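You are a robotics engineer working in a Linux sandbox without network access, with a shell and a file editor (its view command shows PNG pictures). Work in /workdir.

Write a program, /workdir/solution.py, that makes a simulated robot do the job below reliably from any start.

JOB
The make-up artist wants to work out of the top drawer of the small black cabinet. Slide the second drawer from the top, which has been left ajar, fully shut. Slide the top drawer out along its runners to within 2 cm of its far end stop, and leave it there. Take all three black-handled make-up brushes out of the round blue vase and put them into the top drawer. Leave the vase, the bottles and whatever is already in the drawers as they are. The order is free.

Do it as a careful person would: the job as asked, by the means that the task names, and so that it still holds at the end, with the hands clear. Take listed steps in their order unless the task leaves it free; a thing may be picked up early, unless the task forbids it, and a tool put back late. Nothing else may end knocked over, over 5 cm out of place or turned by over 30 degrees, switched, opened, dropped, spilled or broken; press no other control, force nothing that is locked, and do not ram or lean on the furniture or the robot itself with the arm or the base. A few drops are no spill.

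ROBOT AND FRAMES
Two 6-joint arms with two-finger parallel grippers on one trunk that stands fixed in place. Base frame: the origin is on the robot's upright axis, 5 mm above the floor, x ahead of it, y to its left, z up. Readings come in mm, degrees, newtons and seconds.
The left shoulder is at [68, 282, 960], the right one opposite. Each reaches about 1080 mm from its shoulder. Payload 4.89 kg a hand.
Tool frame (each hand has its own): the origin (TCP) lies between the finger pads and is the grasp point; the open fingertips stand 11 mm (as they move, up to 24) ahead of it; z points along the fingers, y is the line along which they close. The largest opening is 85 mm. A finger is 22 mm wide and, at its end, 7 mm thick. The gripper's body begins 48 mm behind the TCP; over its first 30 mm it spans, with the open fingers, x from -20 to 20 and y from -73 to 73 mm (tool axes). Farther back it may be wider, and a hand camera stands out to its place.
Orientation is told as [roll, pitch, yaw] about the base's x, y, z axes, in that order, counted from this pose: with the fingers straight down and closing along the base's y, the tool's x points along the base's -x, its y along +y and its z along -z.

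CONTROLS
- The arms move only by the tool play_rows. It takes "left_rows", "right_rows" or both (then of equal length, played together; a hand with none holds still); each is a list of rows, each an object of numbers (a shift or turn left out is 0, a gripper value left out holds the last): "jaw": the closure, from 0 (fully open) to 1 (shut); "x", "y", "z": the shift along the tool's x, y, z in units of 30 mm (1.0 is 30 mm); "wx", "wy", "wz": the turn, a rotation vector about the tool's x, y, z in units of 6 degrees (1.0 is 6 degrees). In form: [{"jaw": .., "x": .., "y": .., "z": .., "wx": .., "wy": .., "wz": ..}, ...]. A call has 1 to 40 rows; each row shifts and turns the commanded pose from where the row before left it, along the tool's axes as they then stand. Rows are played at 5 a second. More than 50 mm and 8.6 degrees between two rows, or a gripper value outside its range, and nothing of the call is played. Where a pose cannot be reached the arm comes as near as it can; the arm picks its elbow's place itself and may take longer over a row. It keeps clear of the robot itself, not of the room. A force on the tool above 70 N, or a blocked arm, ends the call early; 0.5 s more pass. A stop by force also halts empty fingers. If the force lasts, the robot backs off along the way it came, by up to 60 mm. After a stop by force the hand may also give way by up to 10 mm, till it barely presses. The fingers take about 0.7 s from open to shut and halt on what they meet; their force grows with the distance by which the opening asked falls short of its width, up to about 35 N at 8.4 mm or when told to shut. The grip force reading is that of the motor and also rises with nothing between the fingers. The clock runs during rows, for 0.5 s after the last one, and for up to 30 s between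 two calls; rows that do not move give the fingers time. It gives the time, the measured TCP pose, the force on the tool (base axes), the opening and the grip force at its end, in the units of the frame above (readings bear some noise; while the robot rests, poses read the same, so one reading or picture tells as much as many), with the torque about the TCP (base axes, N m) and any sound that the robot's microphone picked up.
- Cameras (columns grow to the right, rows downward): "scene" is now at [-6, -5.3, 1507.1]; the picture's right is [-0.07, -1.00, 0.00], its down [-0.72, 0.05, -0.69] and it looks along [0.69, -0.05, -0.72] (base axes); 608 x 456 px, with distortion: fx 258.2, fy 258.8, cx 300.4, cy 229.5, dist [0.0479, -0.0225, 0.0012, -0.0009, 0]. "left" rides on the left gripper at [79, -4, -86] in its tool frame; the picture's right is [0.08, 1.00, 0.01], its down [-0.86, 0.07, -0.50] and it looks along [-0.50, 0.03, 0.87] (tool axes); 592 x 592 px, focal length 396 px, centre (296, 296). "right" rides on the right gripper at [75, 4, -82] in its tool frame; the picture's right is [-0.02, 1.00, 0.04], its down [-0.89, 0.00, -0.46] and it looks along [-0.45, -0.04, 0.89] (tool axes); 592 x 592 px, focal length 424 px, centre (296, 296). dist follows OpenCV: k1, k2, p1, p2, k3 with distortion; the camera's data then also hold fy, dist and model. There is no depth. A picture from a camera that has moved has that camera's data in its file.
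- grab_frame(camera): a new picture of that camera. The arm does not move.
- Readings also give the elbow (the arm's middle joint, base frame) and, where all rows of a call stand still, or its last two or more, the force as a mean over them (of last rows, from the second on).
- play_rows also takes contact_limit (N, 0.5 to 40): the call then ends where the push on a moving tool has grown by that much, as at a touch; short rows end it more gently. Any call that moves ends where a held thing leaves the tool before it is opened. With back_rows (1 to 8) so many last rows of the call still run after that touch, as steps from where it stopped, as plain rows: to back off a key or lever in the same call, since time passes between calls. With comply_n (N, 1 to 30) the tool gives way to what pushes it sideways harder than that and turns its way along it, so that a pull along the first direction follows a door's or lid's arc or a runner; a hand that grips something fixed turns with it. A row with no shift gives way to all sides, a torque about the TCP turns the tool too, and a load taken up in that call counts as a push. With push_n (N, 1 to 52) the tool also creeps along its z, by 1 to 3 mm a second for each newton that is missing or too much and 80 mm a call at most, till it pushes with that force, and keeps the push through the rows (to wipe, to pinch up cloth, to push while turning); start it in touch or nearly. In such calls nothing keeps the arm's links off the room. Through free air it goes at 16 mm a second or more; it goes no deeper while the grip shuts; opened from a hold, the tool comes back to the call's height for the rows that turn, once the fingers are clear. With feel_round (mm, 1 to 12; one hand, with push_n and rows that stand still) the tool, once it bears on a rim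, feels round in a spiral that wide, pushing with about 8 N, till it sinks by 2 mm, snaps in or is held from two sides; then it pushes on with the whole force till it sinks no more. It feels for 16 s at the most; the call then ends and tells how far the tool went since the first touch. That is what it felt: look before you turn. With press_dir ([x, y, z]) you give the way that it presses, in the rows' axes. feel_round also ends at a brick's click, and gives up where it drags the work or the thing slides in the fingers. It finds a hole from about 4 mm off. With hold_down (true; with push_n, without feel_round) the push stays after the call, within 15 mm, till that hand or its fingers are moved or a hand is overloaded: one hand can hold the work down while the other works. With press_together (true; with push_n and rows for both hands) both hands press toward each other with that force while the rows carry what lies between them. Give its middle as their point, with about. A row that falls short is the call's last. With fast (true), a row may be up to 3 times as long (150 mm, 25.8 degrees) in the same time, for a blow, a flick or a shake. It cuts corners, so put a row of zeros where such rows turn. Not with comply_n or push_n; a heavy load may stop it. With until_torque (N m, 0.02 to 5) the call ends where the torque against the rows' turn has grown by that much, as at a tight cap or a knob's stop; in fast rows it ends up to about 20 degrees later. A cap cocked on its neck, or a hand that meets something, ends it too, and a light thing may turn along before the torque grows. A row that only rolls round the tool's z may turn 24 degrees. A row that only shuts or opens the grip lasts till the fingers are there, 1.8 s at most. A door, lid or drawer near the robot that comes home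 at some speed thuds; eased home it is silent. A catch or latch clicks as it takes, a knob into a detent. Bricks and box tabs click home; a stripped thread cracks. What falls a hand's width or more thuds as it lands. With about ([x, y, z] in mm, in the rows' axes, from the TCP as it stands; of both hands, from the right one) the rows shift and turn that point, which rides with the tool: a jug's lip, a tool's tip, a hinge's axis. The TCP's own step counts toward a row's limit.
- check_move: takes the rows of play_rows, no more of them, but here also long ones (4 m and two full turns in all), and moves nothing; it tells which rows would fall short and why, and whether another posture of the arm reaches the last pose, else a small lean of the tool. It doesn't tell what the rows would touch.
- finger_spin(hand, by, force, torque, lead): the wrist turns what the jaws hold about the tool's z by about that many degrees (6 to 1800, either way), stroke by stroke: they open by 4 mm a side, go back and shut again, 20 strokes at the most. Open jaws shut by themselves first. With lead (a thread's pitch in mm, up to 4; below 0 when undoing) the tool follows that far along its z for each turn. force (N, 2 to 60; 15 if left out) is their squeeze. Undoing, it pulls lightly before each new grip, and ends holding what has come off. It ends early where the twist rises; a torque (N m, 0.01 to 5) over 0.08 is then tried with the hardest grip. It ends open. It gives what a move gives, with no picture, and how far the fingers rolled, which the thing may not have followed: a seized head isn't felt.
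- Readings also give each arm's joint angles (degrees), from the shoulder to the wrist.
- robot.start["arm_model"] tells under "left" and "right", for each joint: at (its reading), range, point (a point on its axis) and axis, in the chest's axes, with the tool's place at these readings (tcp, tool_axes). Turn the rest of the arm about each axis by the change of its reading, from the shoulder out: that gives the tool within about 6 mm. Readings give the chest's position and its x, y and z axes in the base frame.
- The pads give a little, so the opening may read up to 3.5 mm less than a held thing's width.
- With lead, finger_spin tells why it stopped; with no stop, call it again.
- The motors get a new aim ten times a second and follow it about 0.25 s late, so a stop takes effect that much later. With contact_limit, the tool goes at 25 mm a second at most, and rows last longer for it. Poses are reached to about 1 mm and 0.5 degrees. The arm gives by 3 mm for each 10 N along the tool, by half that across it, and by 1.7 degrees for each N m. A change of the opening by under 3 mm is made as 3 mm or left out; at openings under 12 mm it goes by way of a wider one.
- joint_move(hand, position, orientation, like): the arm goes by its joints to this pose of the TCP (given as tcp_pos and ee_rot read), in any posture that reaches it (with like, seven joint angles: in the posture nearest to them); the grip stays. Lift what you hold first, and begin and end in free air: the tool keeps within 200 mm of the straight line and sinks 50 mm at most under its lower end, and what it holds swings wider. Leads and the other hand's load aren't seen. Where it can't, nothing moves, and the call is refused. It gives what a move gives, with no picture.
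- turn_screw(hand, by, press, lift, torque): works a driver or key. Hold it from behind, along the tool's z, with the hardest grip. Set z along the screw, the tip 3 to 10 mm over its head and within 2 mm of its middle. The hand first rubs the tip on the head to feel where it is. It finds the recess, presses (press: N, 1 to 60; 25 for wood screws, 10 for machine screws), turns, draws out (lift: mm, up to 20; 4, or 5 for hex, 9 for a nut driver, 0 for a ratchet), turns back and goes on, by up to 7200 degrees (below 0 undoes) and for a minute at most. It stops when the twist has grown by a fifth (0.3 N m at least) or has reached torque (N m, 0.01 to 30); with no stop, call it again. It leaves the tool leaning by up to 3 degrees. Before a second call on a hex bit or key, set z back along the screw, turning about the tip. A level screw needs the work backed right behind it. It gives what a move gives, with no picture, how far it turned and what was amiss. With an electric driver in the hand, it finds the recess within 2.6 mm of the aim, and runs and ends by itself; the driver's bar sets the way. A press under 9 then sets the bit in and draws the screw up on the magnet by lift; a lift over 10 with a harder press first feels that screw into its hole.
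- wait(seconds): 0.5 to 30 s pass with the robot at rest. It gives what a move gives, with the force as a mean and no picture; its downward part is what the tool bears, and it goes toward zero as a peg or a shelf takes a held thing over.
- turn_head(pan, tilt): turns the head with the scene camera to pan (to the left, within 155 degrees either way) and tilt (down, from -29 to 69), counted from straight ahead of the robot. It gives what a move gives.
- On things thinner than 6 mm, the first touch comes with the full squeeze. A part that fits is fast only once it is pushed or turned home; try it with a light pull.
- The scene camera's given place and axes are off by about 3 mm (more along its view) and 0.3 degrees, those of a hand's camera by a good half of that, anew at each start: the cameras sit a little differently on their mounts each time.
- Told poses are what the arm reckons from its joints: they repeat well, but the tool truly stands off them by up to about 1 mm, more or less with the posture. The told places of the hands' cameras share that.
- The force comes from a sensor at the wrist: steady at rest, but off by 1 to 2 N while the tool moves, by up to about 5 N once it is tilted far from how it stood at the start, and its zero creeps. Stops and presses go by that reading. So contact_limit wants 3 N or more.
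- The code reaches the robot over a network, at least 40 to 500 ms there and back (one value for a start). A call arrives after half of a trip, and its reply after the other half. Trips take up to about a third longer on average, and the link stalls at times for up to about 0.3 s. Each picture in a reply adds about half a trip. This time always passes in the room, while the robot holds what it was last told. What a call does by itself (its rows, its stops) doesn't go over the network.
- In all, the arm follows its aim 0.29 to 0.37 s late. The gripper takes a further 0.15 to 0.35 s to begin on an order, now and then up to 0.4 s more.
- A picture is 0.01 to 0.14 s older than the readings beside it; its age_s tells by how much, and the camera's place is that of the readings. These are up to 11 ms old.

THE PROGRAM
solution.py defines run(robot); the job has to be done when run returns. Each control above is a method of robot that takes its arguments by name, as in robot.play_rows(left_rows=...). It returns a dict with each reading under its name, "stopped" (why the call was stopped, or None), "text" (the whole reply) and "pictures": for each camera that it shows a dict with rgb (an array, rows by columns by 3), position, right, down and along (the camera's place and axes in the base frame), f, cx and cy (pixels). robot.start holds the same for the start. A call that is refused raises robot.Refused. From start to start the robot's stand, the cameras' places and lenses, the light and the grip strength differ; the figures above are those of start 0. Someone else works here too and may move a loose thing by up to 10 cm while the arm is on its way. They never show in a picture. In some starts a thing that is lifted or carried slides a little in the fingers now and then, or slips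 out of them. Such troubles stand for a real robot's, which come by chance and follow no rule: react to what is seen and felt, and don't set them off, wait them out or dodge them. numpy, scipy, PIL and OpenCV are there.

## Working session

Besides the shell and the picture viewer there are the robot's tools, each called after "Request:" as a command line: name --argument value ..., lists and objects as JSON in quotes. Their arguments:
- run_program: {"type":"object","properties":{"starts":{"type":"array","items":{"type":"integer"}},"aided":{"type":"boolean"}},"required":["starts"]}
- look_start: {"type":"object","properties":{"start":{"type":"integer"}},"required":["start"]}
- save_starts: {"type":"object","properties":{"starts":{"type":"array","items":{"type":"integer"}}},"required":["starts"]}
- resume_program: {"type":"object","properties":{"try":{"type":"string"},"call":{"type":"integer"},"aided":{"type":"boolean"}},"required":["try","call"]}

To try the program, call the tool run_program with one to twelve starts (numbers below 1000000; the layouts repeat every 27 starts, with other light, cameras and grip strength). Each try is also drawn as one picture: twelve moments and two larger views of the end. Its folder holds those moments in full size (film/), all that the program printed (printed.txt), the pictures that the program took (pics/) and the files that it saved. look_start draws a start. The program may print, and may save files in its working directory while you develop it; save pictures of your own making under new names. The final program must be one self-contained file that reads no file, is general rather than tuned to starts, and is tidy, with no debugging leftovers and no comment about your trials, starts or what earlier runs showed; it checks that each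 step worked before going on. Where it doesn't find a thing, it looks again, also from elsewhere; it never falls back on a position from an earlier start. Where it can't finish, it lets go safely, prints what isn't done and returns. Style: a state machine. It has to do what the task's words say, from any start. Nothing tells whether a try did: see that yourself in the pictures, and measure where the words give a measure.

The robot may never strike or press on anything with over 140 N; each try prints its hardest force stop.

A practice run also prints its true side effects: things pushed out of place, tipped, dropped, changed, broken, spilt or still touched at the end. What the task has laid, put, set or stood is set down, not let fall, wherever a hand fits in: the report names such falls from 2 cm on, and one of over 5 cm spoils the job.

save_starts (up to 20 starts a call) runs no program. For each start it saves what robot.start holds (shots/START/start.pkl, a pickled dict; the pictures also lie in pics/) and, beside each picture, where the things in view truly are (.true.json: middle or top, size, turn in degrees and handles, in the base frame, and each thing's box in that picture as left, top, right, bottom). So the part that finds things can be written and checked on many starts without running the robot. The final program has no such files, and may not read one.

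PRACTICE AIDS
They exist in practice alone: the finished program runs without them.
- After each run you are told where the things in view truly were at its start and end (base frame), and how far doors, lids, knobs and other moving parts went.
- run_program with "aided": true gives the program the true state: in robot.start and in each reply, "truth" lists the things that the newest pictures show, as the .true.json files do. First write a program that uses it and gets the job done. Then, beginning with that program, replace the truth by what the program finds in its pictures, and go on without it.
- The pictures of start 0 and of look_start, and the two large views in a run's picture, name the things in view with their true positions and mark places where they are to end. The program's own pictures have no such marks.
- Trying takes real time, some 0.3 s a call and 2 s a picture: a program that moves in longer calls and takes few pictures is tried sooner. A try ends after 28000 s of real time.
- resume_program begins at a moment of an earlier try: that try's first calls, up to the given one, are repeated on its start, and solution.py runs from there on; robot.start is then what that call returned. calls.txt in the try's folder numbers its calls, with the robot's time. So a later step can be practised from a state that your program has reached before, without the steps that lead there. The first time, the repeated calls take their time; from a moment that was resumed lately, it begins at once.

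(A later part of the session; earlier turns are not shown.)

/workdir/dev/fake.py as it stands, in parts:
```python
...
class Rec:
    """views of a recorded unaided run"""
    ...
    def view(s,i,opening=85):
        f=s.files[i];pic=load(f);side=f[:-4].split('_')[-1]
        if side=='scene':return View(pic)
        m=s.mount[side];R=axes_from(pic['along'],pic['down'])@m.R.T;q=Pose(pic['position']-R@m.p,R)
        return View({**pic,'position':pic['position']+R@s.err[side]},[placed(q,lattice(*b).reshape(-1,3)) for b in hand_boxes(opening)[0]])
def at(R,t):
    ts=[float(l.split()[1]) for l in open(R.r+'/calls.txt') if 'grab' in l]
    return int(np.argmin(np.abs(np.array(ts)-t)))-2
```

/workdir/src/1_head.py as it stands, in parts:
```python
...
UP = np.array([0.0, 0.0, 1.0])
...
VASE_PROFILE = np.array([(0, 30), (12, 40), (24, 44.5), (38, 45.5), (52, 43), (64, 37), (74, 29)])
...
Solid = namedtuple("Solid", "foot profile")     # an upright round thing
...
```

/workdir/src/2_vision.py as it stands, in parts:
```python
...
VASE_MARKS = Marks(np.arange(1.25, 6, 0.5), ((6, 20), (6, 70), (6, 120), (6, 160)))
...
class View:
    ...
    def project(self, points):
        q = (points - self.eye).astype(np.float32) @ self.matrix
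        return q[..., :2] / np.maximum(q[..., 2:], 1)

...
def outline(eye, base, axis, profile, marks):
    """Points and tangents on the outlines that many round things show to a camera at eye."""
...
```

```bash
cd /workdir && cat src/4_job.py
```

```text
# ------------------------------------------------------------------- the job

# Places to look from, as (azimuth in the cabinet's frame, elevation, distance); later ones are spares.
HANDLE_VIEWS = ((175, 58, 280), (135, 22, 250), (150, 35, 280), (215, 30, 280))
AJAR_VIEWS = ((175, 62, 280), (150, 55, 330), (200, 55, 330))
FRONT_VIEWS = ((265, 76, 380), (95, 80, 380), (200, 86, 420), (275, 62, 420), (85, 66, 420))
TOP_VIEWS = ((150, 40, 450), (195, 30, 450), (230, 45, 450), (262, 30, 450), (180, 50, 480), (215, 30, 480))
VASE_VIEWS = ((140, 55, 310), (180, 55, 290), (220, 62, 290), (265, 52, 290), (240, 40, 300), (165, 40, 320))
DRAWER_VIEWS = ((135, 70, 400), (190, 82, 400), (255, 68, 400), (285, 75, 450), (160, 70, 450), (220, 65, 450))

# state: (the state to resume at after a setback, how many setbacks it may have, where to go after that)
RECOVERY = {
    "locate": ("locate", 4, "park"),
    "shut_second": ("shut_second", 3, "open_top"),
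    "open_top": ("open_top", 3, "park"),
    "survey_drawer": ("survey_drawer", 3, "put_back"),
    "survey_top": ("survey_top", 3, "check_top"),
    "survey_vase": ("survey_top", 5, "check_top"),
    "search": ("survey_drawer", 2, "check_top"),
    "pick": ("survey_vase", 8, "check_top"),
    "lay": ("survey_drawer", 6, "put_back"),
    "put_back": ("put_back", 1, "park"),
    "check_top": ("open_top", 2, "park"),
    "park": ("park", 1, None),
}


class Job:
    """A state machine: each state is a method that returns the next state or raises Setback."""

    def __init__(self, robot):
        self.rig = Rig(robot)
        self.left, self.right = Arm(self.rig, "left"), Arm(self.rig, "right")
        self.state, self.setbacks = "locate", Counter()
        self.cabinet = self.vase = self.last_pick = None
        self.bottles, self.jars, self.watched, self.far_views = [], [], [], []
        self.waiting, self.released, self.laid, self.failed_picks = [], [], [], []
        self.second_shut = self.top_open = False

    def run(self):
        while self.state:
            try:
                self.state = getattr(self, self.state)()
            except Setback as setback:
                print(f"{self.state}: {setback}")
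                again, allowed, instead = RECOVERY[self.state]
                self.setbacks[self.state] += 1
                self.state = again if self.setbacks[self.state] <= allowed else instead
        missing = BRUSH_COUNT - len(self.laid)
        undone = [text for done, text in ((self.second_shut, "the second drawer is not shut"),
                                          (self.top_open, "the top drawer is not fully open"),
                                          (not missing, f"{missing} of the brushes not seen in the top drawer"))
                  if not done]
        print("Not done: " + "; ".join(undone) if undone else "Done.")

    # What several states need

    def obstacles(self, without=None):
        unseen = [] if self.vase else [(*CARCASS[:2], (TOP_Z, TOP_Z + HEADROOM))]
        solids = self.bottles + self.jars + ([self.vase] if self.vase else [])
        return Obstacles(self.cabinet, solids, [brush for brush in self.waiting if brush is not without], unseen)

    def rest(self, but=None):
        for arm in (self.left, self.right):
            if arm is not but:
                arm.travel(arm.rest, self.cabinet and self.obstacles())

    def holder(self):
        """The arm that still has a brush between its fingers, if any."""
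        for arm in (self.left, self.right):
            if arm.load and arm.opening < 4:
                print(f"a brush has slipped out of the {arm.side} hand")
                arm.load = None
        return next((arm for arm in (self.left, self.right) if arm.load), None)

    def look(self, first, target, viewpoints, count):
        """Views of the target; after a setback from other places, and by the other arm if need be."""
        swerve, views = (0, 14, -14, 25)[self.setbacks.total() % 4], []
        for arm in (first, self.left if first is self.right else self.right):
            self.rest(but=arm)
            if arm is not self.holder() and arm.opening < FULL_OPENING - 5:
                room = self.obstacles().clearance(stacked([arm.pose]), hand_points(FULL_OPENING))[0]
                if room < 10:
                    self.rest()
                arm.grip(FULL_OPENING)
            for azimuth, elevation, distance in viewpoints:
                eye = target + distance * direction(self.cabinet.yaw + azimuth + swerve, elevation)
                view = arm.look_from(eye, target, self.obstacles()) if len(views) < count else None
                views += [view] if view else []
            if len(views) > count // 2:
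                return views
        raise Setback("the cameras cannot get into place")

    def slide(self, level, to):
        """Take a drawer by its handle and slide it to the stop expected at `to`; returns how far it went."""
        cabinet = self.cabinet
        arm, way, grasp = plan_slide((self.left, self.right), cabinet, level, to, self.obstacles(),
                                     self.setbacks[self.state])
        self.rest(but=arm)
        arm.grip(BAR_OPENING)
        arm.follow(way)
        sense, expected, gone = (1 if to else -1), abs(to - cabinet.out[level]), 0
        heading = -sense * cabinet.axes[:, 0]
        try:
            if arm.feel(grasp, 8, 10) > 6:
                raise Setback("the fingers met something on the way to the handle")
            arm.grip(0)
            start = arm.pose
            for limit in (20, 30, 40, 40):
                if not 5 < arm.opening < 16:
                    raise Setback("the handle is not between the fingers")
                left = max(expected - (arm.pose.p - start.p) @ heading, 0)
                eased = [by for by in np.arange(2, left + 24, 2) if not 6 < by < left - 10]
                stopped = arm.play([shifted(arm.pose, by * heading) for by in eased], 16,
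                                   contact_limit=limit, comply_n=7)
                gone = (arm.pose.p - start.p) @ heading
                if stopped and gone > expected - (10 if limit < 40 else 30) and arm.opening > 5:
                    return gone
                if stopped and to and cabinet.out[level] + gone < 10:       # its catch holds the drawer shut
                    arm.play([shifted(arm.pose, CATCH_PULL * heading)], 2)
            raise Setback("the drawer did not reach its stop")
        finally:
            cabinet.out[level] += sense * gone
            arm.grip(BAR_OPENING)
            clear = backed(arm.pose, 25)
            arm.follow([clear, shifted(clear, 40 * UP - (5 if to else 50) * cabinet.axes[:, 0])])

    def top_drawer_out(self):
        out = measure_top_drawer(self.look(self.right, self.cabinet.handle(0), FRONT_VIEWS, 2), self.cabinet)
        if out is None:
            raise Setback("the top drawer's front is not seen")
        return out

    def confirm_top_open(self):
        self.top_open = abs(self.top_drawer_out() - self.cabinet.out[0]) < 10
        if not self.top_open:
            raise Setback("the top drawer is not seen at its stop")

    def set_down(self, arm, down):
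        """Lower the held brush until it is borne, and only then let go and rise."""
        above = arm.pose
        try:
            for limit, early in ((4, 5), (8, 16)):      # the firmer push levels a brush that hangs askew
                if 0 < arm.feel(shifted(down, -12 * UP), limit) < 12 + early:
                    arm.follow([shifted(arm.pose, 1.5 * UP)])
                    arm.grip(RELEASE_OPENING)
                    self.released.append(Brush(down.p + down.R @ arm.load.centre, down.R @ arm.load.axis))
                    arm.load = None
                    return
            raise Setback("the brush met no ground where it was to lie")
        finally:
            arm.follow([Pose(np.r_[arm.pose.p[:2], above.p[2]], arm.pose.R)], 15)

    def moved(self, views, bottles, least):
        """Whether the vase or one of the bottles is missing from its place."""
        return (presence(views, self.vase.foot, UP, VASE_PROFILE, VASE_MARKS) < 0.28
                or any(presence(views, foot, UP, profile, BOTTLE_MARKS) < least for foot, profile in bottles))

    # The states

    def locate(self):
        """Find the cabinet with all three cameras, then measure its top handle from near by."""
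        self.rest()
        swerve = (0, -1, 1, -0.5, 0.5)[self.setbacks["locate"]]
        aim = np.array([640.0, 80 + 140 * swerve, 680.0])
        self.rig.call("turn_head", pan=float(np.degrees(np.arctan2(aim[1], aim[0]))), tilt=50)
        views = [View(self.rig.picture("scene"))]
        for arm, eye in ((self.left, (330.0, 300.0, 1180.0)), (self.right, (300.0, -200.0, 980.0))):
            arm.calibrate()
            views.append(arm.look_from(eye + np.array([0, 70 * swerve, 60 * abs(swerve)]), aim, None))
        self.cabinet = cabinet = find_cabinet([view for view in views if view]) if any(views[1:]) else None
        if not cabinet:
            raise Setback("the cabinet's handles are not seen")
        views = self.look(self.left, cabinet.origin, HANDLE_VIEWS, 2)
        bar, merit = fit_handle(views, cabinet.origin, cabinet.yaw)
        if merit < 0.5:
            raise Setback("the top handle is not where it seemed to be")
        cabinet.origin, cabinet.yaw = bar[:3], bar[3]
        return "shut_second"

    def shut_second(self):
        cabinet = self.cabinet
        out = measure_drawer(self.look(self.left, cabinet.handle(1), AJAR_VIEWS, 1), cabinet, 1)
        if out is None:
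            raise Setback("the second drawer's handle is not seen")
        cabinet.out[1] = out
        beyond = self.slide(1, 0) - out
        if beyond > 8:          # the top drawer, which gave the origin, is itself out by that much
            cabinet.origin, cabinet.out[0] = cabinet.to_base((beyond, 0, 0)), beyond
        cabinet.out[1] = 0
        views = self.look(self.left, cabinet.to_base((0, 0, -DRAWER_PITCH)), ((170, 50, 380), *AJAR_VIEWS), 1)
        second, third = (measure_drawer(views, cabinet, level, (-25, 25)) for level in (1, 2))
        if second is None or second - (third or 0) > 5:
            raise Setback("the second drawer's handle is not in line with the others")
        self.second_shut = True
        return "open_top"

    def open_top(self):
        cabinet, self.top_open = self.cabinet, False
        if self.setbacks["open_top"] or self.setbacks["check_top"]:
            cabinet.out[0] = self.top_drawer_out()
        self.slide(0, DRAWER_TRAVEL)
        self.confirm_top_open()
        return "park" if self.setbacks["check_top"] else "survey_drawer"

    def survey_drawer(self):
        """See what stands and lies in the top drawer."""
        cabinet = self.cabinet
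        views = self.look(self.right, cabinet.to_base((-110, 0, -70)), DRAWER_VIEWS, 3)
        self.jars = find_jars(views, cabinet) or self.jars
        self.laid = find_lying(views, cabinet, cabinet.open_floor(), DRAWER_FLOOR_Z, self.jars)
        return "lay" if self.holder() else "survey_vase" if self.vase else "survey_top"

    def survey_top(self):
        """Find the vase and the bottles round it."""
        self.vase = None
        views = self.look(self.right, self.cabinet.to_base((150, -60, TOP_Z + 100)), TOP_VIEWS, 4)
        vase = find_vase(views, self.cabinet)
        if not vase:
            raise Setback("the vase is not seen")
        self.bottles = find_bottles(views, self.cabinet, vase)
        self.vase, self.waiting, self.far_views = vase, find_standing(views, vase), views
        return "survey_vase"

    def survey_vase(self):
        """Measure the brushes in the vase, and the bottles next to it, from near by."""
        views = self.look(self.right, self.vase.foot + 95 * UP, VASE_VIEWS, 4)
        if self.far_views:
            self.bottles, self.far_views = find_bottles(self.far_views + views, self.cabinet, self.vase), []
            self.watched = [bottle for bottle in self.bottles if length(bottle.foot - self.vase.foot) < 150
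                            and presence(views, bottle.foot, UP, bottle.profile, BOTTLE_MARKS) > 0.3]
        if self.moved(views, self.watched, 0.18):
            raise Setback("things on the top are not where they were seen")
        self.waiting = find_standing(views, self.vase)
        return "pick" if self.waiting else "check_top" if len(self.laid) == BRUSH_COUNT else "search"

    def search(self):
        """Look for a brush that has fallen onto the cabinet's top."""
        middle = self.cabinet.to_base((150, -60, TOP_Z))
        views = self.look(self.right, middle, [(a, e + 8, d + 120) for a, e, d in VASE_VIEWS], 4)
        self.waiting = find_lying(views, self.cabinet, CARCASS[:2], TOP_Z, [self.vase] + self.bottles)
        if not self.waiting:
            raise Setback("a brush is neither in the vase, nor in the drawer, nor on the top")
        return "pick"

    def pick(self):
        """Pinch a brush and lift it clear."""
        pick = plan_pick((self.right, self.left), self.waiting, self.obstacles, self.laid + self.released,
                         self.failed_picks)
        arm, brush, way, grasp, lift = pick
        self.failed_picks.append(pick)
        self.rest(but=arm)
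        arm.grip(BRUSH_OPENING)
        arm.follow(way)
        arm.follow(way[-1:])
        views, hand = [arm.look()], placed(grasp, arm.points)
        close = [bottle for bottle in self.watched if solid_distance(bottle, hand).min() < 30]
        shapes = (BRUSH_PROFILE, BRUSH_MARKS), (STEM_PROFILE, STEM_MARKS)
        if all(presence(views, *brush, *shape) < 0.18 for shape in shapes) or self.moved(views, close, 0.14):
            raise Setback("the brush or a thing beside it is not where it was seen")
        blocked = arm.feel(grasp, 5, 8) > 4
        if not blocked:
            arm.grip(0)
        if not 6 < arm.opening < 18:
            arm.grip(BRUSH_OPENING)
            arm.follow(way[-1:], 12)
            raise Setback("the way to the brush is blocked" if blocked else "the fingers missed the brush")
        arm.load, self.last_pick, self.failed_picks = held_as(brush, grasp), pick, []
        self.waiting = [other for other in self.waiting if other is not brush]
        arm.play([lift], 12)
        return "lay"

    def lay(self):
        """Carry the brush into the top drawer and set it down on the floor there."""
        self.rig.call("wait", seconds=0.5)
        arm = self.holder()
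        if not arm:
            raise Setback("there is no brush in the hand")
        self.rest(but=arm)
        plan = plan_carry(arm, arm.load, self.obstacles(), self.laid + self.released)
        if not plan:
            raise Setback("there is no clear way into the drawer")
        way, down = plan
        arm.follow(way, 25, 6)
        self.set_down(arm, down)
        return "survey_drawer"

    def put_back(self):
        """Return a brush that cannot be laid to where it was taken from."""
        arm = self.holder()
        if arm:
            arm.travel(self.last_pick.lift, self.obstacles())
            self.set_down(arm, self.last_pick.grasp)
        return "check_top"

    def check_top(self):
        self.confirm_top_open()
        return "park"

    def park(self):
        self.rest()


def run(robot):
    Job(robot).run()
```

```bash
cd /workdir && cat dev/trace.py; cat dev/fake.py; cat dev/sum.sh; cat dev/ed.py; cat dev/t_ly.py; ls dev; cut -c1-330 runs/021_start112/printed.txt | head -60
```

```text
def _trace():
    import time
    np.set_printoptions(precision=1,suppress=True,linewidth=200)
    global presence
    PR=[];p0=presence
    def presence(*a):
        x=p0(*a);PR.append('%s%.2f'%({id(VASE_MARKS):'v',id(BRUSH_MARKS):'b'}.get(id(a[-1]),''),x));return x
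    global measure_top_drawer
    m0=measure_top_drawer
    def measure_top_drawer(*a):
        x=m0(*a);PR.append('out%s'%x);return x
    def wrap(n):
        f=getattr(Job,n)
        def g(s,*a):
            t=time.process_time();far=bool(s.far_views)
            try: return f(s,*a)
            finally:
                c=s.cabinet;o=[n,s.rig.readings['time_s'],'cpu%.0f'%(time.process_time()-t)]
                if c and n in('locate','shut_second','open_top'):o+=[c.origin,round(c.yaw,1),np.array(c.out),None]
                if n=='locate':o+=[s.left.camera_error,s.right.camera_error]
                if n=='survey_vase' and far:o+=[s.vase and s.vase.foot]+[np.r_[b.foot[:2],b.profile[-1,0],any(b is w for w in s.watched)].astype(int) for b in s.bottles]
                if PR:o+=['pres']+PR;PR.clear()
                if n in('survey_vase','search'):o+=[b.centre for b in s.waiting]
                if n=='survey_drawer':o+=[j.foot for j in s.jars]+['laid']+[b.centre for b in s.laid]
                if n=='pick' and s.last_pick:
                    p=s.last_pick;z=p.grasp.R[:,2];o+=[p.arm.side,p.brush.centre,'head %.0f tilt %.0f'%(np.degrees(np.arctan2(z[1],z[0])),np.degrees(np.arccos(-z[2]))),'gap',s.obstacles().clearance(stacked([p.grasp]),hand_points(22)),p.arm.opening]
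                print('>',*o)
        setattr(Job,n,g)
    for n in RECOVERY:wrap(n)
    c0=Rig.call
    def call(s,n,**k):
        r=c0(s,n,**k)
        if r.get('stopped'):
            a='left' if 'left_rows' in k else 'right'
            print('   stop',r['time_s'],k.get('contact_limit'),r[a+'_tcp_pos'],r[a+'_force'],r[a+'_opening'],'' if 'as much as was asked' in r['stopped'] else r['stopped'][:200])
        for key in r:
            if 'sound' in key or 'hear' in key:print('   SOUND',r['time_s'],r[key])
        return r
    Rig.call=call
    f0=Arm.feel
    def feel(s,*a):
        x=f0(s,*a)
        if x:print('   short',round(x,1))
        return x
    Arm.feel=feel
    r0=Job.run
    def run(s):
        r0(s);print(' '*3000)
    Job.run=run
_trace()
from lib import *
class Fake:
    class Refused(Exception): pass
    def __init__(s,n): s.start=pickle.load(open(f'/workdir/shots/{n}/start.pkl','rb'))
    def check_move(s,**k): return {'text':'ok'}
def put(arm,pose):
    j=arm.joints[None]
    for q in steps(arm.pose,[pose]): j,ok=arm.solve(j,q,4)
    full=np.zeros(7);full[arm.used]=j[0]
    r=arm.rig.readings;r[arm.side+'_joint angles']=full;r[arm.side+'_tcp_pos']=pose.p
    r[arm.side+'_ee_rot']=Rotation.from_matrix(pose.R@FINGERS_DOWN).as_euler('xyz',degrees=True)
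def pose_of(rig,side,pic):
    st=rig.robot.start;p0=st['pictures'][side]
    R0=turn('xyz',st[side+'_ee_rot'])@FINGERS_DOWN;t0=np.array(st[side+'_tcp_pos'])
    C0=axes_from(p0['along'],p0['down']);C=axes_from(pic['along'],pic['down'])
    R=C@C0.T@R0
    return Pose(pic['position']-R@R0.T@(p0['position']-t0),R)
def view_of(rig,side,path,err,opening=85):
    pic=load(path);q=pose_of(rig,side,pic)
    F=[placed(q,lattice(*b).reshape(-1,3)) for b in hand_boxes(opening)[0]]
    return View({**pic,'position':pic['position']+q.R@np.array(err)},F)
def ht(R):
    z=R[:,2];return 'head %.0f tilt %.0f'%(np.degrees(np.arctan2(z[1],z[0])),np.degrees(np.arccos(-z[2])))
import re
class Rec:
    """views of a recorded unaided run"""
    def __init__(s,r):
        s.r=r;s.txt=open(r+'/printed.txt').read()
        m=re.search(r'> locate \S+ \S+ \[(.*?)\] (\S+) \[(.*?)\] None \[(.*?)\] \[(.*?)\]',s.txt);fl=lambda t:np.array([float(x) for x in t.split()])
        s.cab=Cabinet(fl(m[1]),float(m[2]));s.cab.out=list(fl(m[3]));s.err={'left':fl(m[4]),'right':fl(m[5])}
        s.files=sorted(glob.glob(r+'/pics/*.png'))[3:];s.mount={}
        for side,sg in(('left',1),('right',-1)):
            f=[f for f in s.files if side in f][0];s.files.remove(f);p=load(f)
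            s.mount[side]=Pose(FINGERS_DOWN@(p['position']-(400,440*sg,1150)),FINGERS_DOWN@axes_from(p['along'],p['down']))
    def view(s,i,opening=85):
        f=s.files[i];pic=load(f);side=f[:-4].split('_')[-1]
        if side=='scene':return View(pic)
        m=s.mount[side];R=axes_from(pic['along'],pic['down'])@m.R.T;q=Pose(pic['position']-R@m.p,R)
        return View({**pic,'position':pic['position']+R@s.err[side]},[placed(q,lattice(*b).reshape(-1,3)) for b in hand_boxes(opening)[0]])
def at(R,t):
    ts=[float(l.split()[1]) for l in open(R.r+'/calls.txt') if 'grab' in l]
    return int(np.argmin(np.abs(np.array(ts)-t)))-2
cd /workdir/runs; for d in $1*; do echo "== $d: $(grep -v '^>\|^   stop [0-9.]* [0-9]* .*[0-9] *$\|^   short\|^ *$' $d/printed.txt | cut -c1-220 | tr '\n' '|') gaps $(grep -o 'gap \[[-0-9.]*' $d/printed.txt | cut -c6- | tr '\n' ' ') short $(grep '^   short' $d/printed.txt | cut -c10- | tr '\n' ' ') limits $(grep '^   stop' $d/printed.txt | awk '{printf "%s ",$3}')"; done
def sub(f,a,b):
    s=open(f).read();assert s.count(a)==1,(f,a,s.count(a));open(f,'w').write(s.replace(a,b))
H,V,A,J=['/workdir/src/'+x+'.py' for x in('1_head','2_vision','3_arm','4_job')];T='/workdir/dev/trace.py'
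from fake import *
import lib,inspect
src=open('/workdir/src/2_vision.py').read()
src=src.replace("        if merit < least:\n            break\n        brush =","        MER.append(merit)\n        brush =").replace("len(found) < BRUSH_COUNT","len(found) < NB[0]")
for a,b in eval(os.environ.get('REP','[]')): assert a in src,a;src=src.replace(a,b)
lib.MER=MER=[];lib.NB=NB=[3];exec(src,lib.__dict__)
import fake;fake.View=lib.View
def one(r):
    R=Rec(r);out=[];c=R.cab;c.out=[299,0,0];n=0
    for l in R.txt.split('\n'):
        if l.startswith('> lay'):n+=1
        if l.startswith('> survey_drawer') and n in(1,3):
            k=at(R,float(l.split()[2])+.2);V=[R.view(i) for i in range(k-2,k+1)]
            MER.clear();NB[0]=n+1;lib.find_lying(V,c,c.open_floor(),DRAWER_FLOOR_Z,lib.find_jars(V,c))
            out.append((min(MER[:n]),MER[n]))
    return r,out
rs=sorted(glob.glob('/workdir/runs/01[26]_*'))+os.environ.get('MORE','').split()
res=pmap(one,rs);A=np.array([x for r,o in res for x in o])
R=Rec('/workdir/runs/020_start111');c=R.cab;c.out=[299,0,0]
for t in(293.5,363.6):
    k=at(R,t);V=[R.view(i) for i in range(k-2,k+1)];MER.clear();NB[0]=2;lib.find_lying(V,c,c.open_floor(),DRAWER_FLOOR_Z,lib.find_jars(V,c));print('111',np.round(MER,2).tolist())
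if os.environ.get('ALL'):
  for r,o in res:print(r[-11:],' '.join('%.2f/%.2f'%x for x in o))
print('true',np.sort(A[:,0])[:6].round(2).tolist(),'false',np.sort(A[:,1])[-6:].round(2).tolist(),'means',A.mean(0).round(2).tolist())
aided.py
base.py
cal.pkl
dbg.py
e1.py
e2.py
e3.py
ed.py
fake.py
fault.py
g1.py
k1.py
lib.py
m.png
m2.png
mont.py
prof.py
res_held.py
show.py
stop_open.py
sum.sh
summ.py
t.py
t60.py
t85.py
t94.py
t_bot.py
t_br.py
t_cab.py
t_cal.py
t_e.py
t_h.py
t_ly.py
t_near.py
t_plan.py
t_syn.py
t_up.py
trace.py
truth.py
util.py
v.py
> locate 32.3 cpu1 [632.1 209.7 758.8] 6.5 [  0. 141.   0.] None [0.4 2.  2.6] [ 0.1 -2.8 -2.7]
   stop 56.6 20 [624.2, 209.2, 578.9] [-1.3, -1.2, 1.7] 9.6 
> shut_second 65.8 cpu0 [632.1 209.7 758.8] 6.5 [0. 0. 0.] None
   stop 89.9 20 [326.9, 173.3, 767.2] [1.7, -1.4, 5.2] 9.6 
> open_top 110.4 cpu0 [632.1 209.7 758.8] 6.5 [299.5   0.    0. ] None pres out301.0
> survey_drawer 122.9 cpu1 [589.1 203.5 657.8] laid
> survey_top 144.8 cpu6
> survey_vase 169.9 cpu9 [774.3  85.2 859.8] [795 203 146   1] [713  37 117   1] [865  75 249   1] [728 285 208   0] [949 317 271   0] [875 158 239   1] [1113  181  311    0] [931 208 190   0] [934  93 150   0] [988 135 149   0] pres 0.68 0.58 0.46 0.32 v0.45 0.68 0.58 0.46 0.32 [787.8  68.1 933.9] [787.8 103.4 933.1] [752.9  87
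> pick 202.1 cpu5 pres b0.42 v0.59 0.62 nan right [787.8  68.1 933.9] head 87 tilt 64 gap [12.8] 11.2
   stop 220.9 4 [499.3, 198.1, 682.7] [-1.1, -0.1, 1.4] 11.2 
   short 11.4
> lay 226.6 cpu2
> survey_drawer 247.7 cpu2 [590.4 201.9 657.8] laid [527.4 175.5 663.6]
> survey_vase 268.8 cpu2 pres v0.48 0.69 0.57 0.45 0.34 [787.6 103.8 933.2] [752.9  86.7 933.6]
> pick 294.2 cpu3 pres b0.32 v0.48 0.46 right [752.9  86.7 933.6] head -33 tilt 56 gap [12.6] 11.2
   stop 311.1 4 [475.5, 123.6, 682.1] [-1.1, 0.5, -0.6] 11.2 
   short 11.2
> lay 316.7 cpu1
> survey_drawer 331.7 cpu1 [590.  203.6 657.8] laid [525.3 178.1 663.8] [456.3  90.3 664.3]
> survey_vase 351.8 cpu2 pres v0.51 0.68 0.58 0.45 0.33 [786.9 103.1 933. ]
> pick 374.5 cpu2 pres b0.43 v0.60 0.40 right [786.9 103.1 933. ] head -15 tilt 71 gap [13.6] 11.2
   stop 390.5 4 [471.0, 265.5, 681.9] [0.3, -0.5, 0.3] 11.2 
   short 11.4
> lay 396.1 cpu1
> survey_drawer 410.3 cpu1 [590.1 203.8 657.8] laid [447.  287.8 664.5] [456.   91.  664.3] [525.1 178.5 667.7]
> survey_vase 429.7 cpu0 pres v0.25
survey_vase: things on the top are not where they were seen
> survey_top 454.2 cpu6
> survey_vase 478.7 cpu8 [776.7  93.2 859.8] [796 203 146   1] [713  37 117   1] [864  75 249   1] [949 317 272   0] [875 158 240   1] [728 284 210   0] [991 135 148   0] [1116  182  313    0] [936  94 150   0] pres 0.66 0.55 0.44 0.36 v0.54 0.66 0.55 0.44 0.36
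> check_top 497.7 cpu0 pres out299.0
> park 503.6 cpu0
Done.
                                                                                                                                                                                                                                                                                                                                          
```

```bash
cd /workdir && cut -c1-330 runs/021_start108/printed.txt | head -60; ls runs/021_start108
```

```text
> locate 29.9 cpu1 [684.4 127.8 762.3] -1.7 [ 0. 97.  0.] None [ 2.5  2.3 -1.1] [-0.4 -2.8 -1.9]
   stop 51.6 20 [675.9, 128.0, 582.9] [-1.8, 1.5, 2.9] 9.6 
> shut_second 60.0 cpu0 [684.4 127.8 762.3] -1.7 [0. 0. 0.] None
   stop 83.0 20 [375.7, 135.3, 771.4] [0.2, -0.3, 2.7] 9.6 
> open_top 100.5 cpu0 [684.4 127.8 762.3] -1.7 [299.8   0.    0. ] None pres out301.0
> survey_drawer 112.6 cpu1 [641.9 127.3 661.3] laid
> survey_top 133.7 cpu6
> survey_vase 157.7 cpu9 [804.4 -15.2 863.3] [828 111 142   1] [736 -35 121   1] [894 -40 240   1] [1110   72  296    0] [1061  181  276    0] [940 162 209   0] [828 251 190   0] [1085  -48  152    0] [942  44 232   0] [966 -32 148   0] pres 0.62 0.49 0.40 v0.40 0.62 0.49 0.40 [813.7   4.5 936.9] [818.  -33.2 937.1] [783.5 -19.1
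> pick 189.7 cpu6 pres b0.38 v0.54 nan right [818.  -33.2 937.1] head 77 tilt 66 gap [13.5] 11.1
   stop 211.8 4 [515.3, 83.5, 686.0] [-0.4, 0.8, 1.4] 11.1 
   short 11.2
> lay 217.3 cpu4
> survey_drawer 232.0 cpu1 [642.1 127.1 661.3] laid [498.4 113.5 666.6]
> survey_vase 250.8 cpu2 pres v0.44 0.62 0.47 0.41 [814.4   4.9 936.8] [783.6 -19.  936.7]
> pick 274.9 cpu4 pres b0.38 v0.53 0.47 nan right [783.6 -19.  936.7] head 110 tilt 62 gap [7.8] 10.7
   stop 291.0 4 [555.1, 133.7, 690.4] [-0.2, -0.1, -0.7] 10.4 
   short 15.6
> lay 296.3 cpu2
> survey_drawer 315.9 cpu2 [643.5 127.2 661.3] laid [499.2 113.  665.8] [573.7 112.9 664.8]
> survey_vase 334.8 cpu2 pres v0.46 0.63 0.48 0.41 [813.8   5.1 936.8]
> pick 357.4 cpu2 pres b0.34 v0.51 0.34 0.36 right [813.8   5.1 936.8] head -31 tilt 75 gap [14.] 11.1
   stop 373.0 4 [570.9, 40.0, 685.3] [-0.7, 0.3, 1.5] 10.7 
   short 11.3
> lay 378.3 cpu1
> survey_drawer 391.4 cpu1 [642.2 126.9 661.3] laid [498.6 113.3 667. ] [572.8 112.9 667.1]
> survey_vase 409.4 cpu1 pres v0.51 0.61 0.46 0.40
> search 429.0 cpu1
search: a brush is neither in the vase, nor in the drawer, nor on the top
> survey_drawer 442.5 cpu1 [642.5 127.  661.3] laid [497.6 112.1 667.6] [572.4 113.2 667. ] [543.2  33.7 665.4]
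> survey_vase 461.7 cpu1 pres v0.52 0.62 0.47 0.38
> check_top 472.2 cpu0 pres out299.0
> park 477.7 cpu0
Done.
                                                                                                                                                                                                                                                                                                                                          
calls.txt
film
film.png
pics
printed.txt
solution.py
```

```bash
cd /workdir/dev && cat lib.py && cat > t112.py <<'E'
from fake import *
R=Rec('/workdir/runs/021_start112')
k1=at(R,351.9);k2=at(R,429.8)
print(k1,k2,R.files[k1-3:k1+2],R.files[k2-3:k2+1])
rows=[]
vase=Solid(np.array([774.3,85.2,859.8]),VASE_PROFILE)
for k in (k1,k2):
    row=[]
    for i in range(k-3,k+1):
        v=R.view(i);im=(v.rgb*255).astype(np.uint8).copy()
        pts=outline(v.eye,vase.foot[None],UP,VASE_PROFILE,VASE_MARKS)[0][0]
        px=v.project(pts);c=px.mean(0).astype(int)
        im=cv2.resize(im,None,fx=2,fy=2)
        for p in px:cv2.circle(im,tuple((p*2).astype(int).tolist()),1,(255,0,0),-1)
        im=np.pad(im,((300,300),(300,300),(0,0)))[c[1]*2+60:c[1]*2+480,c[0]*2+110:c[0]*2+490]
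        row.append(im)
    rows.append(np.hstack(row))
cv2.imwrite('m.png',np.vstack(rows)[...,::-1])
E
python t112.py; awk '$2>350 && $2<400' ../runs/021_start112/calls.txt | cut -c1-200
```

```text
import sys,time
sys.path.insert(0,'/workdir/dev')
from util import *
cv2.setNumThreads(1)
for f in ('1_head','2_vision','3_arm'): exec(compile(open(f'/workdir/src/{f}.py').read(),f'/workdir/src/{f}.py','exec'))
RUNS=sorted(glob.glob('/workdir/runs/00[89]_*'))
def sets(r,tag):
    out=[]
    for f in sorted(glob.glob(f'{r}/set*_{tag}.pkl')):
        d=loadset(f);d['V']=[View(p,fi) for p,fi in d['views']];d['f']=f;out.append(d)
    return out
def tcab(r):
    T=pickle.load(open(glob.glob(r+'/set00*')[0],'rb'))['T']
    t=T['black cabinet top drawer'];t2=T['black cabinet second drawer']
    a=np.array(t['centre'])-t2['handles'][0]
    c=Cabinet(t['handles'][0],np.degrees(np.arctan2(a[1],a[0])));c.out[1]=t2['now'];return c
def tb(t): return Brush(np.array(t['centre']),direction(t['yaw'],90-t['tilt']))
def pmap(f,xs):
    import multiprocessing as mp
    with mp.get_context('fork').Pool(2) as p: return p.map(f,xs,1)
def fpose(F):
    P=F[0].reshape(2,2,2,3);Q=F[13].reshape(2,2,2,3)
    R=np.stack([unit(P[1,0,0]-P[0,0,0]),unit(P[0,1,0]-P[0,0,0]),unit(P[0,0,1]-P[0,0,0])],1)
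    return Pose(F[-1].mean(0)+66.5*R[:,2],R)
def mount(p,F):
    q=fpose(F);return q.R.T@(p['position']-q.p)
CAL=pickle.load(open('/workdir/dev/cal.pkl','rb')) if os.path.exists('/workdir/dev/cal.pkl') else {}
_sets=sets
def sets(r,tag,cal=True):
    out=_sets(r,tag)
    for d in out:
        for k,(p,F) in enumerate(d['views']):
            if cal and (r,p['f']) in CAL and len(F): d['V'][k]=View({**p,'position':p['position']+fpose(F).R@CAL[r,p['f']]},F)
    return out
35 43 ['/workdir/runs/021_start112/pics/239_right.png', '/workdir/runs/021_start112/pics/244_right.png', '/workdir/runs/021_start112/pics/248_right.png', '/workdir/runs/021_start112/pics/252_right.png', '/workdir/runs/021_start112/pics/260_right.png'] ['/workdir/runs/021_start112/pics/289_right.png', '/workdir/runs/021_start112/pics/293_right.png', '/workdir/runs/021_start112/pics/297_right.png', '/workdir/runs/021_start112/pics/302_right.png']
216 350.4 s play_rows
217 351.8 s wait
218 352.1 s grab_frame
219 354.8 s check_move
220 356.6 s check_move
221 359.0 s play_rows
222 363.1 s play_rows
223 364.2 s play_rows
224 365.6 s wait
225 366.0 s grab_frame
226 370.1 s play_rows
227 371.9 s play_rows
228 374.5 s play_rows
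229 375.9 s wait
230 377.4 s check_move
231 383.8 s play_rows
232 390.5 s play_rows
233 391.7 s play_rows
234 393.3 s play_rows
235 396.1 s play_rows
236 398.3 s play_rows
237 398.7 s check_move
```

View /workdir/dev/m.png

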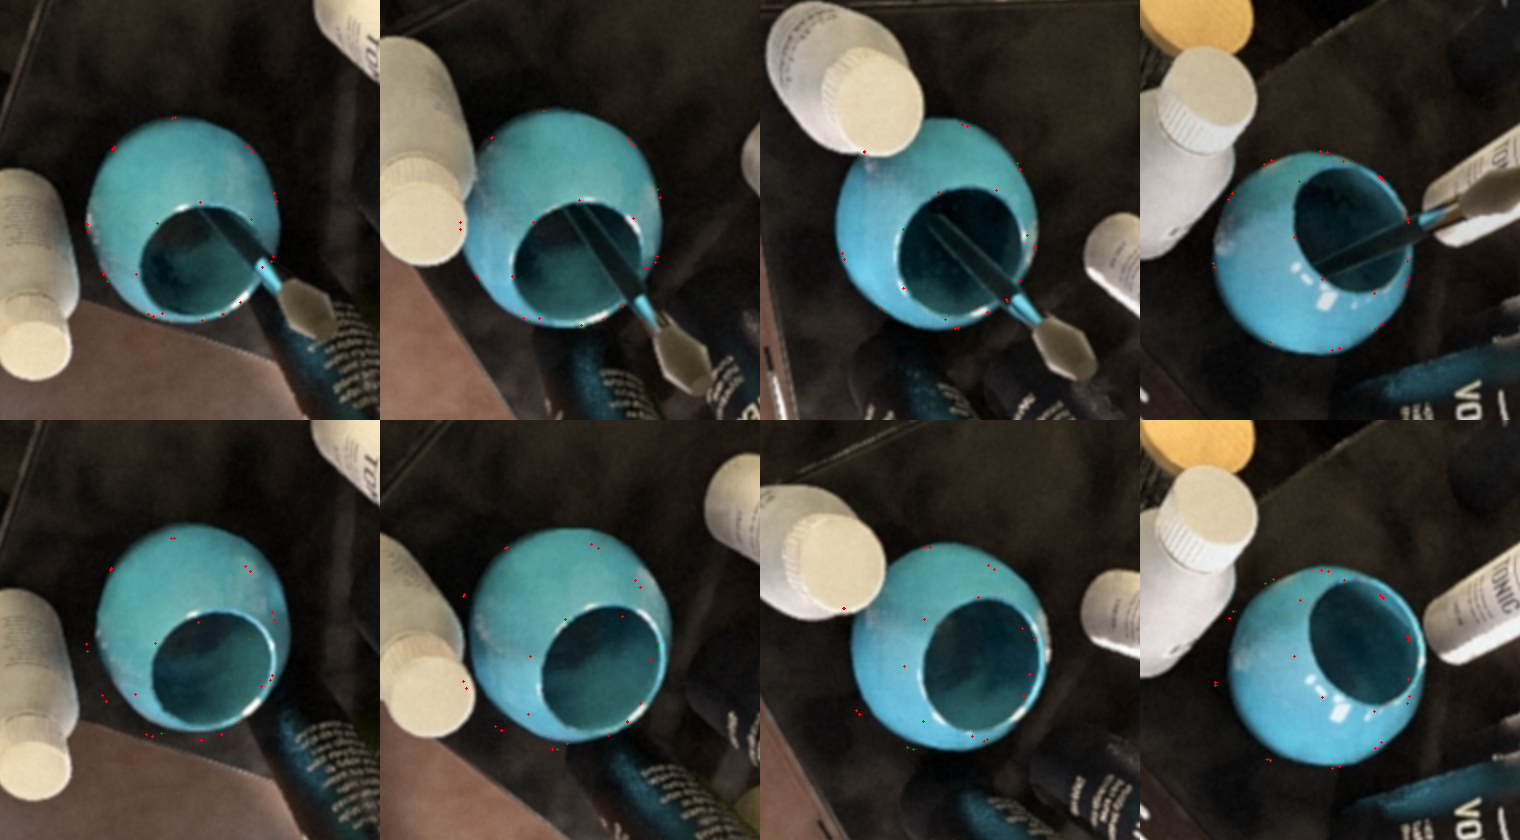

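```bash
cd /workdir && cat > solution.py <<'E'
def run(robot):
    r = robot.grab_frame(camera="right")
    r2 = robot.grab_frame(camera="scene")
    for k in ("right_tcp_pos", "right_ee_rot", "right_opening", "right_force"):
        print(k, r[k])
    for t in r["truth"] if isinstance(r["truth"], list) else r["truth"].items():
        s = str(t)
        if "vase" in s or "brush" in s:
            print(s[:260])
E
```

```text
(no output)
```

Request:
resume_program --try "021_start112" --call 228 --aided true

```text
start 112: the program crashed; ended at 376 s after 2 calls; force stops 0; side effects: makeup brush is still touched; picture: runs/022_start112/film.png
truly, at the start (base frame, mm): black cabinet second drawer middle [685.0, 214.0, 520.0], slid to 137.7 (shut 0.0, open 300.0); black cabinet top drawer middle [822.0, 231.0, 709.0], slid to 0.0 (shut 0.0, open 300.0); make-up brush middle [754.0, 86.0, 934.0], turned -164.0 degrees; make-up brush middle [789.0, 102.0, 934.0], turned 53.0 degrees; make-up brush middle [790.0, 67.0, 934.0], turned -38.0 degrees; smoothing lotion bottle middle [730.0, 285.0, 964.0], turned 68.0 degrees; mousse bottle middle [715.0, 37.0, 918.0], turned -35.0 degrees; globe vase middle [776.0, 84.0, 896.0], turned -6.0 degrees; scalp tonic bottle middle [797.0, 203.0, 933.0], turned -23.0 degrees; volume lotion bottle middle [866.0, 75.0, 985.0], turned -3.0 degrees
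truly, at the end (base frame, mm): black cabinet second drawer middle [822.0, 231.0, 520.0], slid to 0.0 (shut 0.0, open 300.0); black cabinet top drawer middle [525.0, 195.0, 709.0], slid to 299.2 (shut 0.0, open 300.0); make-up brush middle [459.0, 90.0, 663.0], turned -24.0 degrees; inside of the black cabinet top drawer top [592.0, 203.0, 656.0], turned 7.0 degrees; make-up brush middle [788.0, 103.0, 1027.0], turned 54.0 degrees; make-up brush middle [527.0, 177.0, 663.0], turned 50.0 degrees; volume lotion bottle middle [866.0, 75.0, 985.0], turned -3.0 degrees; texture lotion bottle middle [877.0, 158.0, 980.0], turned -21.0 degrees; scalp tonic bottle middle [797.0, 203.0, 933.0], turned -23.0 degrees; globe vase middle [777.0, 92.0, 896.0], turned -6.0 degrees; mousse bottle middle [715.0, 37.0, 918.0], turned -35.0 degrees; smoothing lotion bottle middle [730.0, 285.0, 964.0], turned 68.0 degrees; tea tree lotion bottle middle [936.0, 94.0, 935.0], turned 27.0 degrees; gloss serum bottle middle [933.0, 207.0, 956.0], turned 31.0 degrees; hair primer bottle middle [991.0, 133.0, 935.0], turned 45.0 degrees; hair rinse bottle middle [950.0, 316.0, 996.0], turned 124.0 degrees
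truly, parts that move: black cabinet second drawer slides from 0 (shut) to 300 (open) mm: 137.7 at the start, -0 to 138.1 on the way, 0 at the end; black cabinet top drawer slides from 0 (shut) to 300 (open) mm: 0 at the start, 0 to 300 on the way, 299.2 at the end; black cabinet third drawer slides from 0 (shut) to 300 (open) mm: 0 at the start, 0 to 0 on the way, 0 at the end
Traceback (most recent call last):
  File "solution.py", line 5, in run
    print(k, r[k])
             ~^^^
KeyError: 'right_tcp_pos'
```

```bash
cd /workdir && cat > solution.py <<'E'
def run(robot):
    for k in ("right_tcp_pos", "right_ee_rot", "right_opening", "right_force"):
        print(k, robot.start[k])
    def show():
        r = robot.grab_frame(camera="right")
        for t in r["truth"] if isinstance(r["truth"], list) else r["truth"].items():
            s = str(t)
            if "vase" in s or "brush" in s:
                print(s[:200])
    show()
    r = robot.play_rows(right_rows=[{"jaw": 1}])
    print(r["right_force"], r["right_opening"])
    show()
E
```

```text
(no output)
```

Request:
resume_program --try "021_start112" --call 226 --aided true

```text
start 112: the program ran to its end; ended at 373 s after 3 calls; force stops 0; side effects: makeup brush is still touched; picture: runs/023_start112/film.png
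truly, at the start (base frame, mm): black cabinet second drawer middle [685.0, 214.0, 520.0], slid to 137.7 (shut 0.0, open 300.0); black cabinet top drawer middle [822.0, 231.0, 709.0], slid to 0.0 (shut 0.0, open 300.0); make-up brush middle [754.0, 86.0, 934.0], turned -164.0 degrees; make-up brush middle [789.0, 102.0, 934.0], turned 53.0 degrees; make-up brush middle [790.0, 67.0, 934.0], turned -38.0 degrees; smoothing lotion bottle middle [730.0, 285.0, 964.0], turned 68.0 degrees; mousse bottle middle [715.0, 37.0, 918.0], turned -35.0 degrees; globe vase middle [776.0, 84.0, 896.0], turned -6.0 degrees; scalp tonic bottle middle [797.0, 203.0, 933.0], turned -23.0 degrees; volume lotion bottle middle [866.0, 75.0, 985.0], turned -3.0 degrees
truly, at the end (base frame, mm): black cabinet second drawer middle [822.0, 231.0, 520.0], slid to 0.0 (shut 0.0, open 300.0); black cabinet top drawer middle [525.0, 195.0, 709.0], slid to 299.2 (shut 0.0, open 300.0); make-up brush middle [459.0, 90.0, 663.0], turned -24.0 degrees; inside of the black cabinet top drawer top [592.0, 203.0, 656.0], turned 7.0 degrees; make-up brush middle [789.0, 104.0, 934.0], turned 54.0 degrees; make-up brush middle [527.0, 177.0, 663.0], turned 50.0 degrees; globe vase middle [776.0, 91.0, 896.0], turned -6.0 degrees; volume lotion bottle middle [866.0, 75.0, 985.0], turned -3.0 degrees; scalp tonic bottle middle [797.0, 203.0, 933.0], turned -23.0 degrees; mousse bottle middle [715.0, 37.0, 918.0], turned -35.0 degrees; texture lotion bottle middle [877.0, 158.0, 980.0], turned -21.0 degrees; tea tree lotion bottle middle [936.0, 94.0, 935.0], turned 27.0 degrees; smoothing lotion bottle middle [730.0, 285.0, 964.0], turned 68.0 degrees; gloss serum bottle middle [933.0, 207.0, 956.0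], turned 31.0 degrees; hair primer bottle middle [991.0, 133.0, 935.0], turned 45.0 degrees; hair rinse bottle middle [950.0, 316.0, 996.0], turned 124.0 degrees
truly, parts that move: black cabinet second drawer slides from 0 (shut) to 300 (open) mm: 137.7 at the start, -0 to 138.1 on the way, 0 at the end; black cabinet top drawer slides from 0 (shut) to 300 (open) mm: 0 at the start, 0 to 300 on the way, 299.2 at the end; black cabinet third drawer slides from 0 (shut) to 300 (open) mm: 0 at the start, 0 to 0 on the way, 0 at the end
right_tcp_pos [774.5, 111.0, 965.1]
right_ee_rot [-22.0, -69.5, 9.0]
right_opening 21.6
right_force [-3.1, 1.2, 0.1]
{'name': 'make-up brush', 'centre': [459.0, 90.0, 663.0], 'size': [18.0, 18.0, 142.0], 'yaw': -24.0, 'tilt': 88, 'foot_top_z': [648.0, 679.0]}
{'name': 'make-up brush', 'centre': [788.0, 102.0, 934.0], 'size': [18.0, 18.0, 142.0], 'yaw': 53.0, 'tilt': 9, 'foot_top_z': [863.0, 1006.0]}
{'name': 'make-up brush', 'centre': [527.0, 177.0, 663.0], 'size': [18.0, 18.0, 142.0], 'yaw': 50.0, 'tilt': 88, 'foot_top_z': [649.0, 678.0]}
{'name': 'globe vase', 'centre': [775.0, 84.0, 896.0], 'size': [92.0, 90.0, 74.0], 'yaw': -6.0, 'tilt': 0, 'foot_top_z': [859.0, 933.0]}
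[-2.9, 1.2, 0.6] 11.2
{'name': 'make-up brush', 'centre': [459.0, 90.0, 663.0], 'size': [18.0, 18.0, 142.0], 'yaw': -24.0, 'tilt': 88, 'foot_top_z': [648.0, 679.0]}
{'name': 'make-up brush', 'centre': [789.0, 104.0, 934.0], 'size': [18.0, 18.0, 142.0], 'yaw': 54.0, 'tilt': 9, 'foot_top_z': [863.0, 1006.0]}
{'name': 'make-up brush', 'centre': [527.0, 177.0, 663.0], 'size': [18.0, 18.0, 142.0], 'yaw': 50.0, 'tilt': 88, 'foot_top_z': [649.0, 678.0]}
{'name': 'globe vase', 'centre': [776.0, 91.0, 896.0], 'size': [92.0, 90.0, 74.0], 'yaw': -6.0, 'tilt': 0, 'foot_top_z': [859.0, 933.0]}
```

```bash
cd /workdir && cat > solution.py <<'E'
def run(robot):
    def show():
        r = robot.grab_frame(camera="right")
        print([(t['name'],t['centre'],t['yaw'],t['tilt']) for t in r["truth"] if t['centre'][2]>800 and ('vase' in t['name'] or 'brush' in t['name'])] if all('centre' in t for t in r['truth']) else
              [(t['name'],t['centre'],t['yaw'],t['tilt']) for t in r["truth"] if 'centre' in t and t['centre'][2]>800 and ('vase' in t['name'] or 'brush' in t['name'])])
    for o in (18.5, 15.2, 12.1, 0):
        r = robot.play_rows(right_rows=[{"jaw": 1-o/85}])
        print(o, r["right_force"], r["right_opening"], r["right_gripper_force"], r["right_tcp_pos"])
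        show()
E
```

```text
(no output)
```

Request:
resume_program --try "021_start112" --call 226 --aided true

```text
start 112: the program ran to its end; ended at 380 s after 8 calls; force stops 0; side effects: makeup brush is still touched; picture: runs/024_start112/film.png
truly, at the start (base frame, mm): black cabinet second drawer middle [685.0, 214.0, 520.0], slid to 137.7 (shut 0.0, open 300.0); black cabinet top drawer middle [822.0, 231.0, 709.0], slid to 0.0 (shut 0.0, open 300.0); make-up brush middle [754.0, 86.0, 934.0], turned -164.0 degrees; make-up brush middle [789.0, 102.0, 934.0], turned 53.0 degrees; make-up brush middle [790.0, 67.0, 934.0], turned -38.0 degrees; smoothing lotion bottle middle [730.0, 285.0, 964.0], turned 68.0 degrees; mousse bottle middle [715.0, 37.0, 918.0], turned -35.0 degrees; globe vase middle [776.0, 84.0, 896.0], turned -6.0 degrees; scalp tonic bottle middle [797.0, 203.0, 933.0], turned -23.0 degrees; volume lotion bottle middle [866.0, 75.0, 985.0], turned -3.0 degrees
truly, at the end (base frame, mm): black cabinet second drawer middle [822.0, 231.0, 520.0], slid to 0.0 (shut 0.0, open 300.0); black cabinet top drawer middle [525.0, 195.0, 709.0], slid to 299.2 (shut 0.0, open 300.0); make-up brush middle [459.0, 90.0, 663.0], turned -24.0 degrees; inside of the black cabinet top drawer top [592.0, 203.0, 656.0], turned 7.0 degrees; make-up brush middle [789.0, 104.0, 934.0], turned 53.0 degrees; make-up brush middle [527.0, 177.0, 663.0], turned 50.0 degrees; globe vase middle [776.0, 89.0, 896.0], turned -6.0 degrees; volume lotion bottle middle [866.0, 75.0, 985.0], turned -3.0 degrees; scalp tonic bottle middle [797.0, 203.0, 933.0], turned -23.0 degrees; mousse bottle middle [715.0, 37.0, 918.0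], turned -35.0 degrees; texture lotion bottle middle [877.0, 158.0, 980.0], turned -21.0 degrees; tea tree lotion bottle middle [936.0, 94.0, 935.0], turned 27.0 degrees; smoothing lotion bottle middle [730.0, 285.0, 964.0], turned 68.0 degrees; gloss serum bottle middle [933.0, 207.0, 956.0], turned 31.0 degrees; hair primer bottle middle [991.0, 133.0, 935.0], turned 45.0 degrees; hair rinse bottle middle [950.0, 316.0, 996.0], turned 124.0 degrees
truly, parts that move: black cabinet second drawer slides from 0 (shut) to 300 (open) mm: 137.7 at the start, 0 to 137.7 on the way, 0 at the end; black cabinet top drawer slides from 0 (shut) to 300 (open) mm: 0 at the start, 0 to 299.2 on the way, 299.2 at the end
18.5 [-2.7, 1.3, 0.3] 18.7 0.1 [774.4, 111.1, 966.4]
[('make-up brush', [788.0, 102.0, 934.0], 53.0, 9), ('globe vase', [775.0, 84.0, 896.0], -6.0, 0)]
15.2 [-2.8, 1.2, 0.1] 15.6 0.1 [774.4, 111.1, 966.4]
[('make-up brush', [788.0, 102.0, 934.0], 53.0, 9), ('globe vase', [775.0, 84.0, 896.0], -6.0, 0)]
12.1 [-2.8, 0.7, 0.1] 11.7 0.1 [774.4, 111.1, 966.4]
[('make-up brush', [788.0, 102.0, 934.0], 53.0, 11), ('globe vase', [776.0, 84.0, 896.0], -6.0, 0)]
0 [-2.7, 1.2, 1.1] 11.2 33.7 [774.4, 111.1, 966.7]
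[('make-up brush', [789.0, 104.0, 934.0], 53.0, 9), ('globe vase', [776.0, 89.0, 896.0], -6.0, 0)]
```

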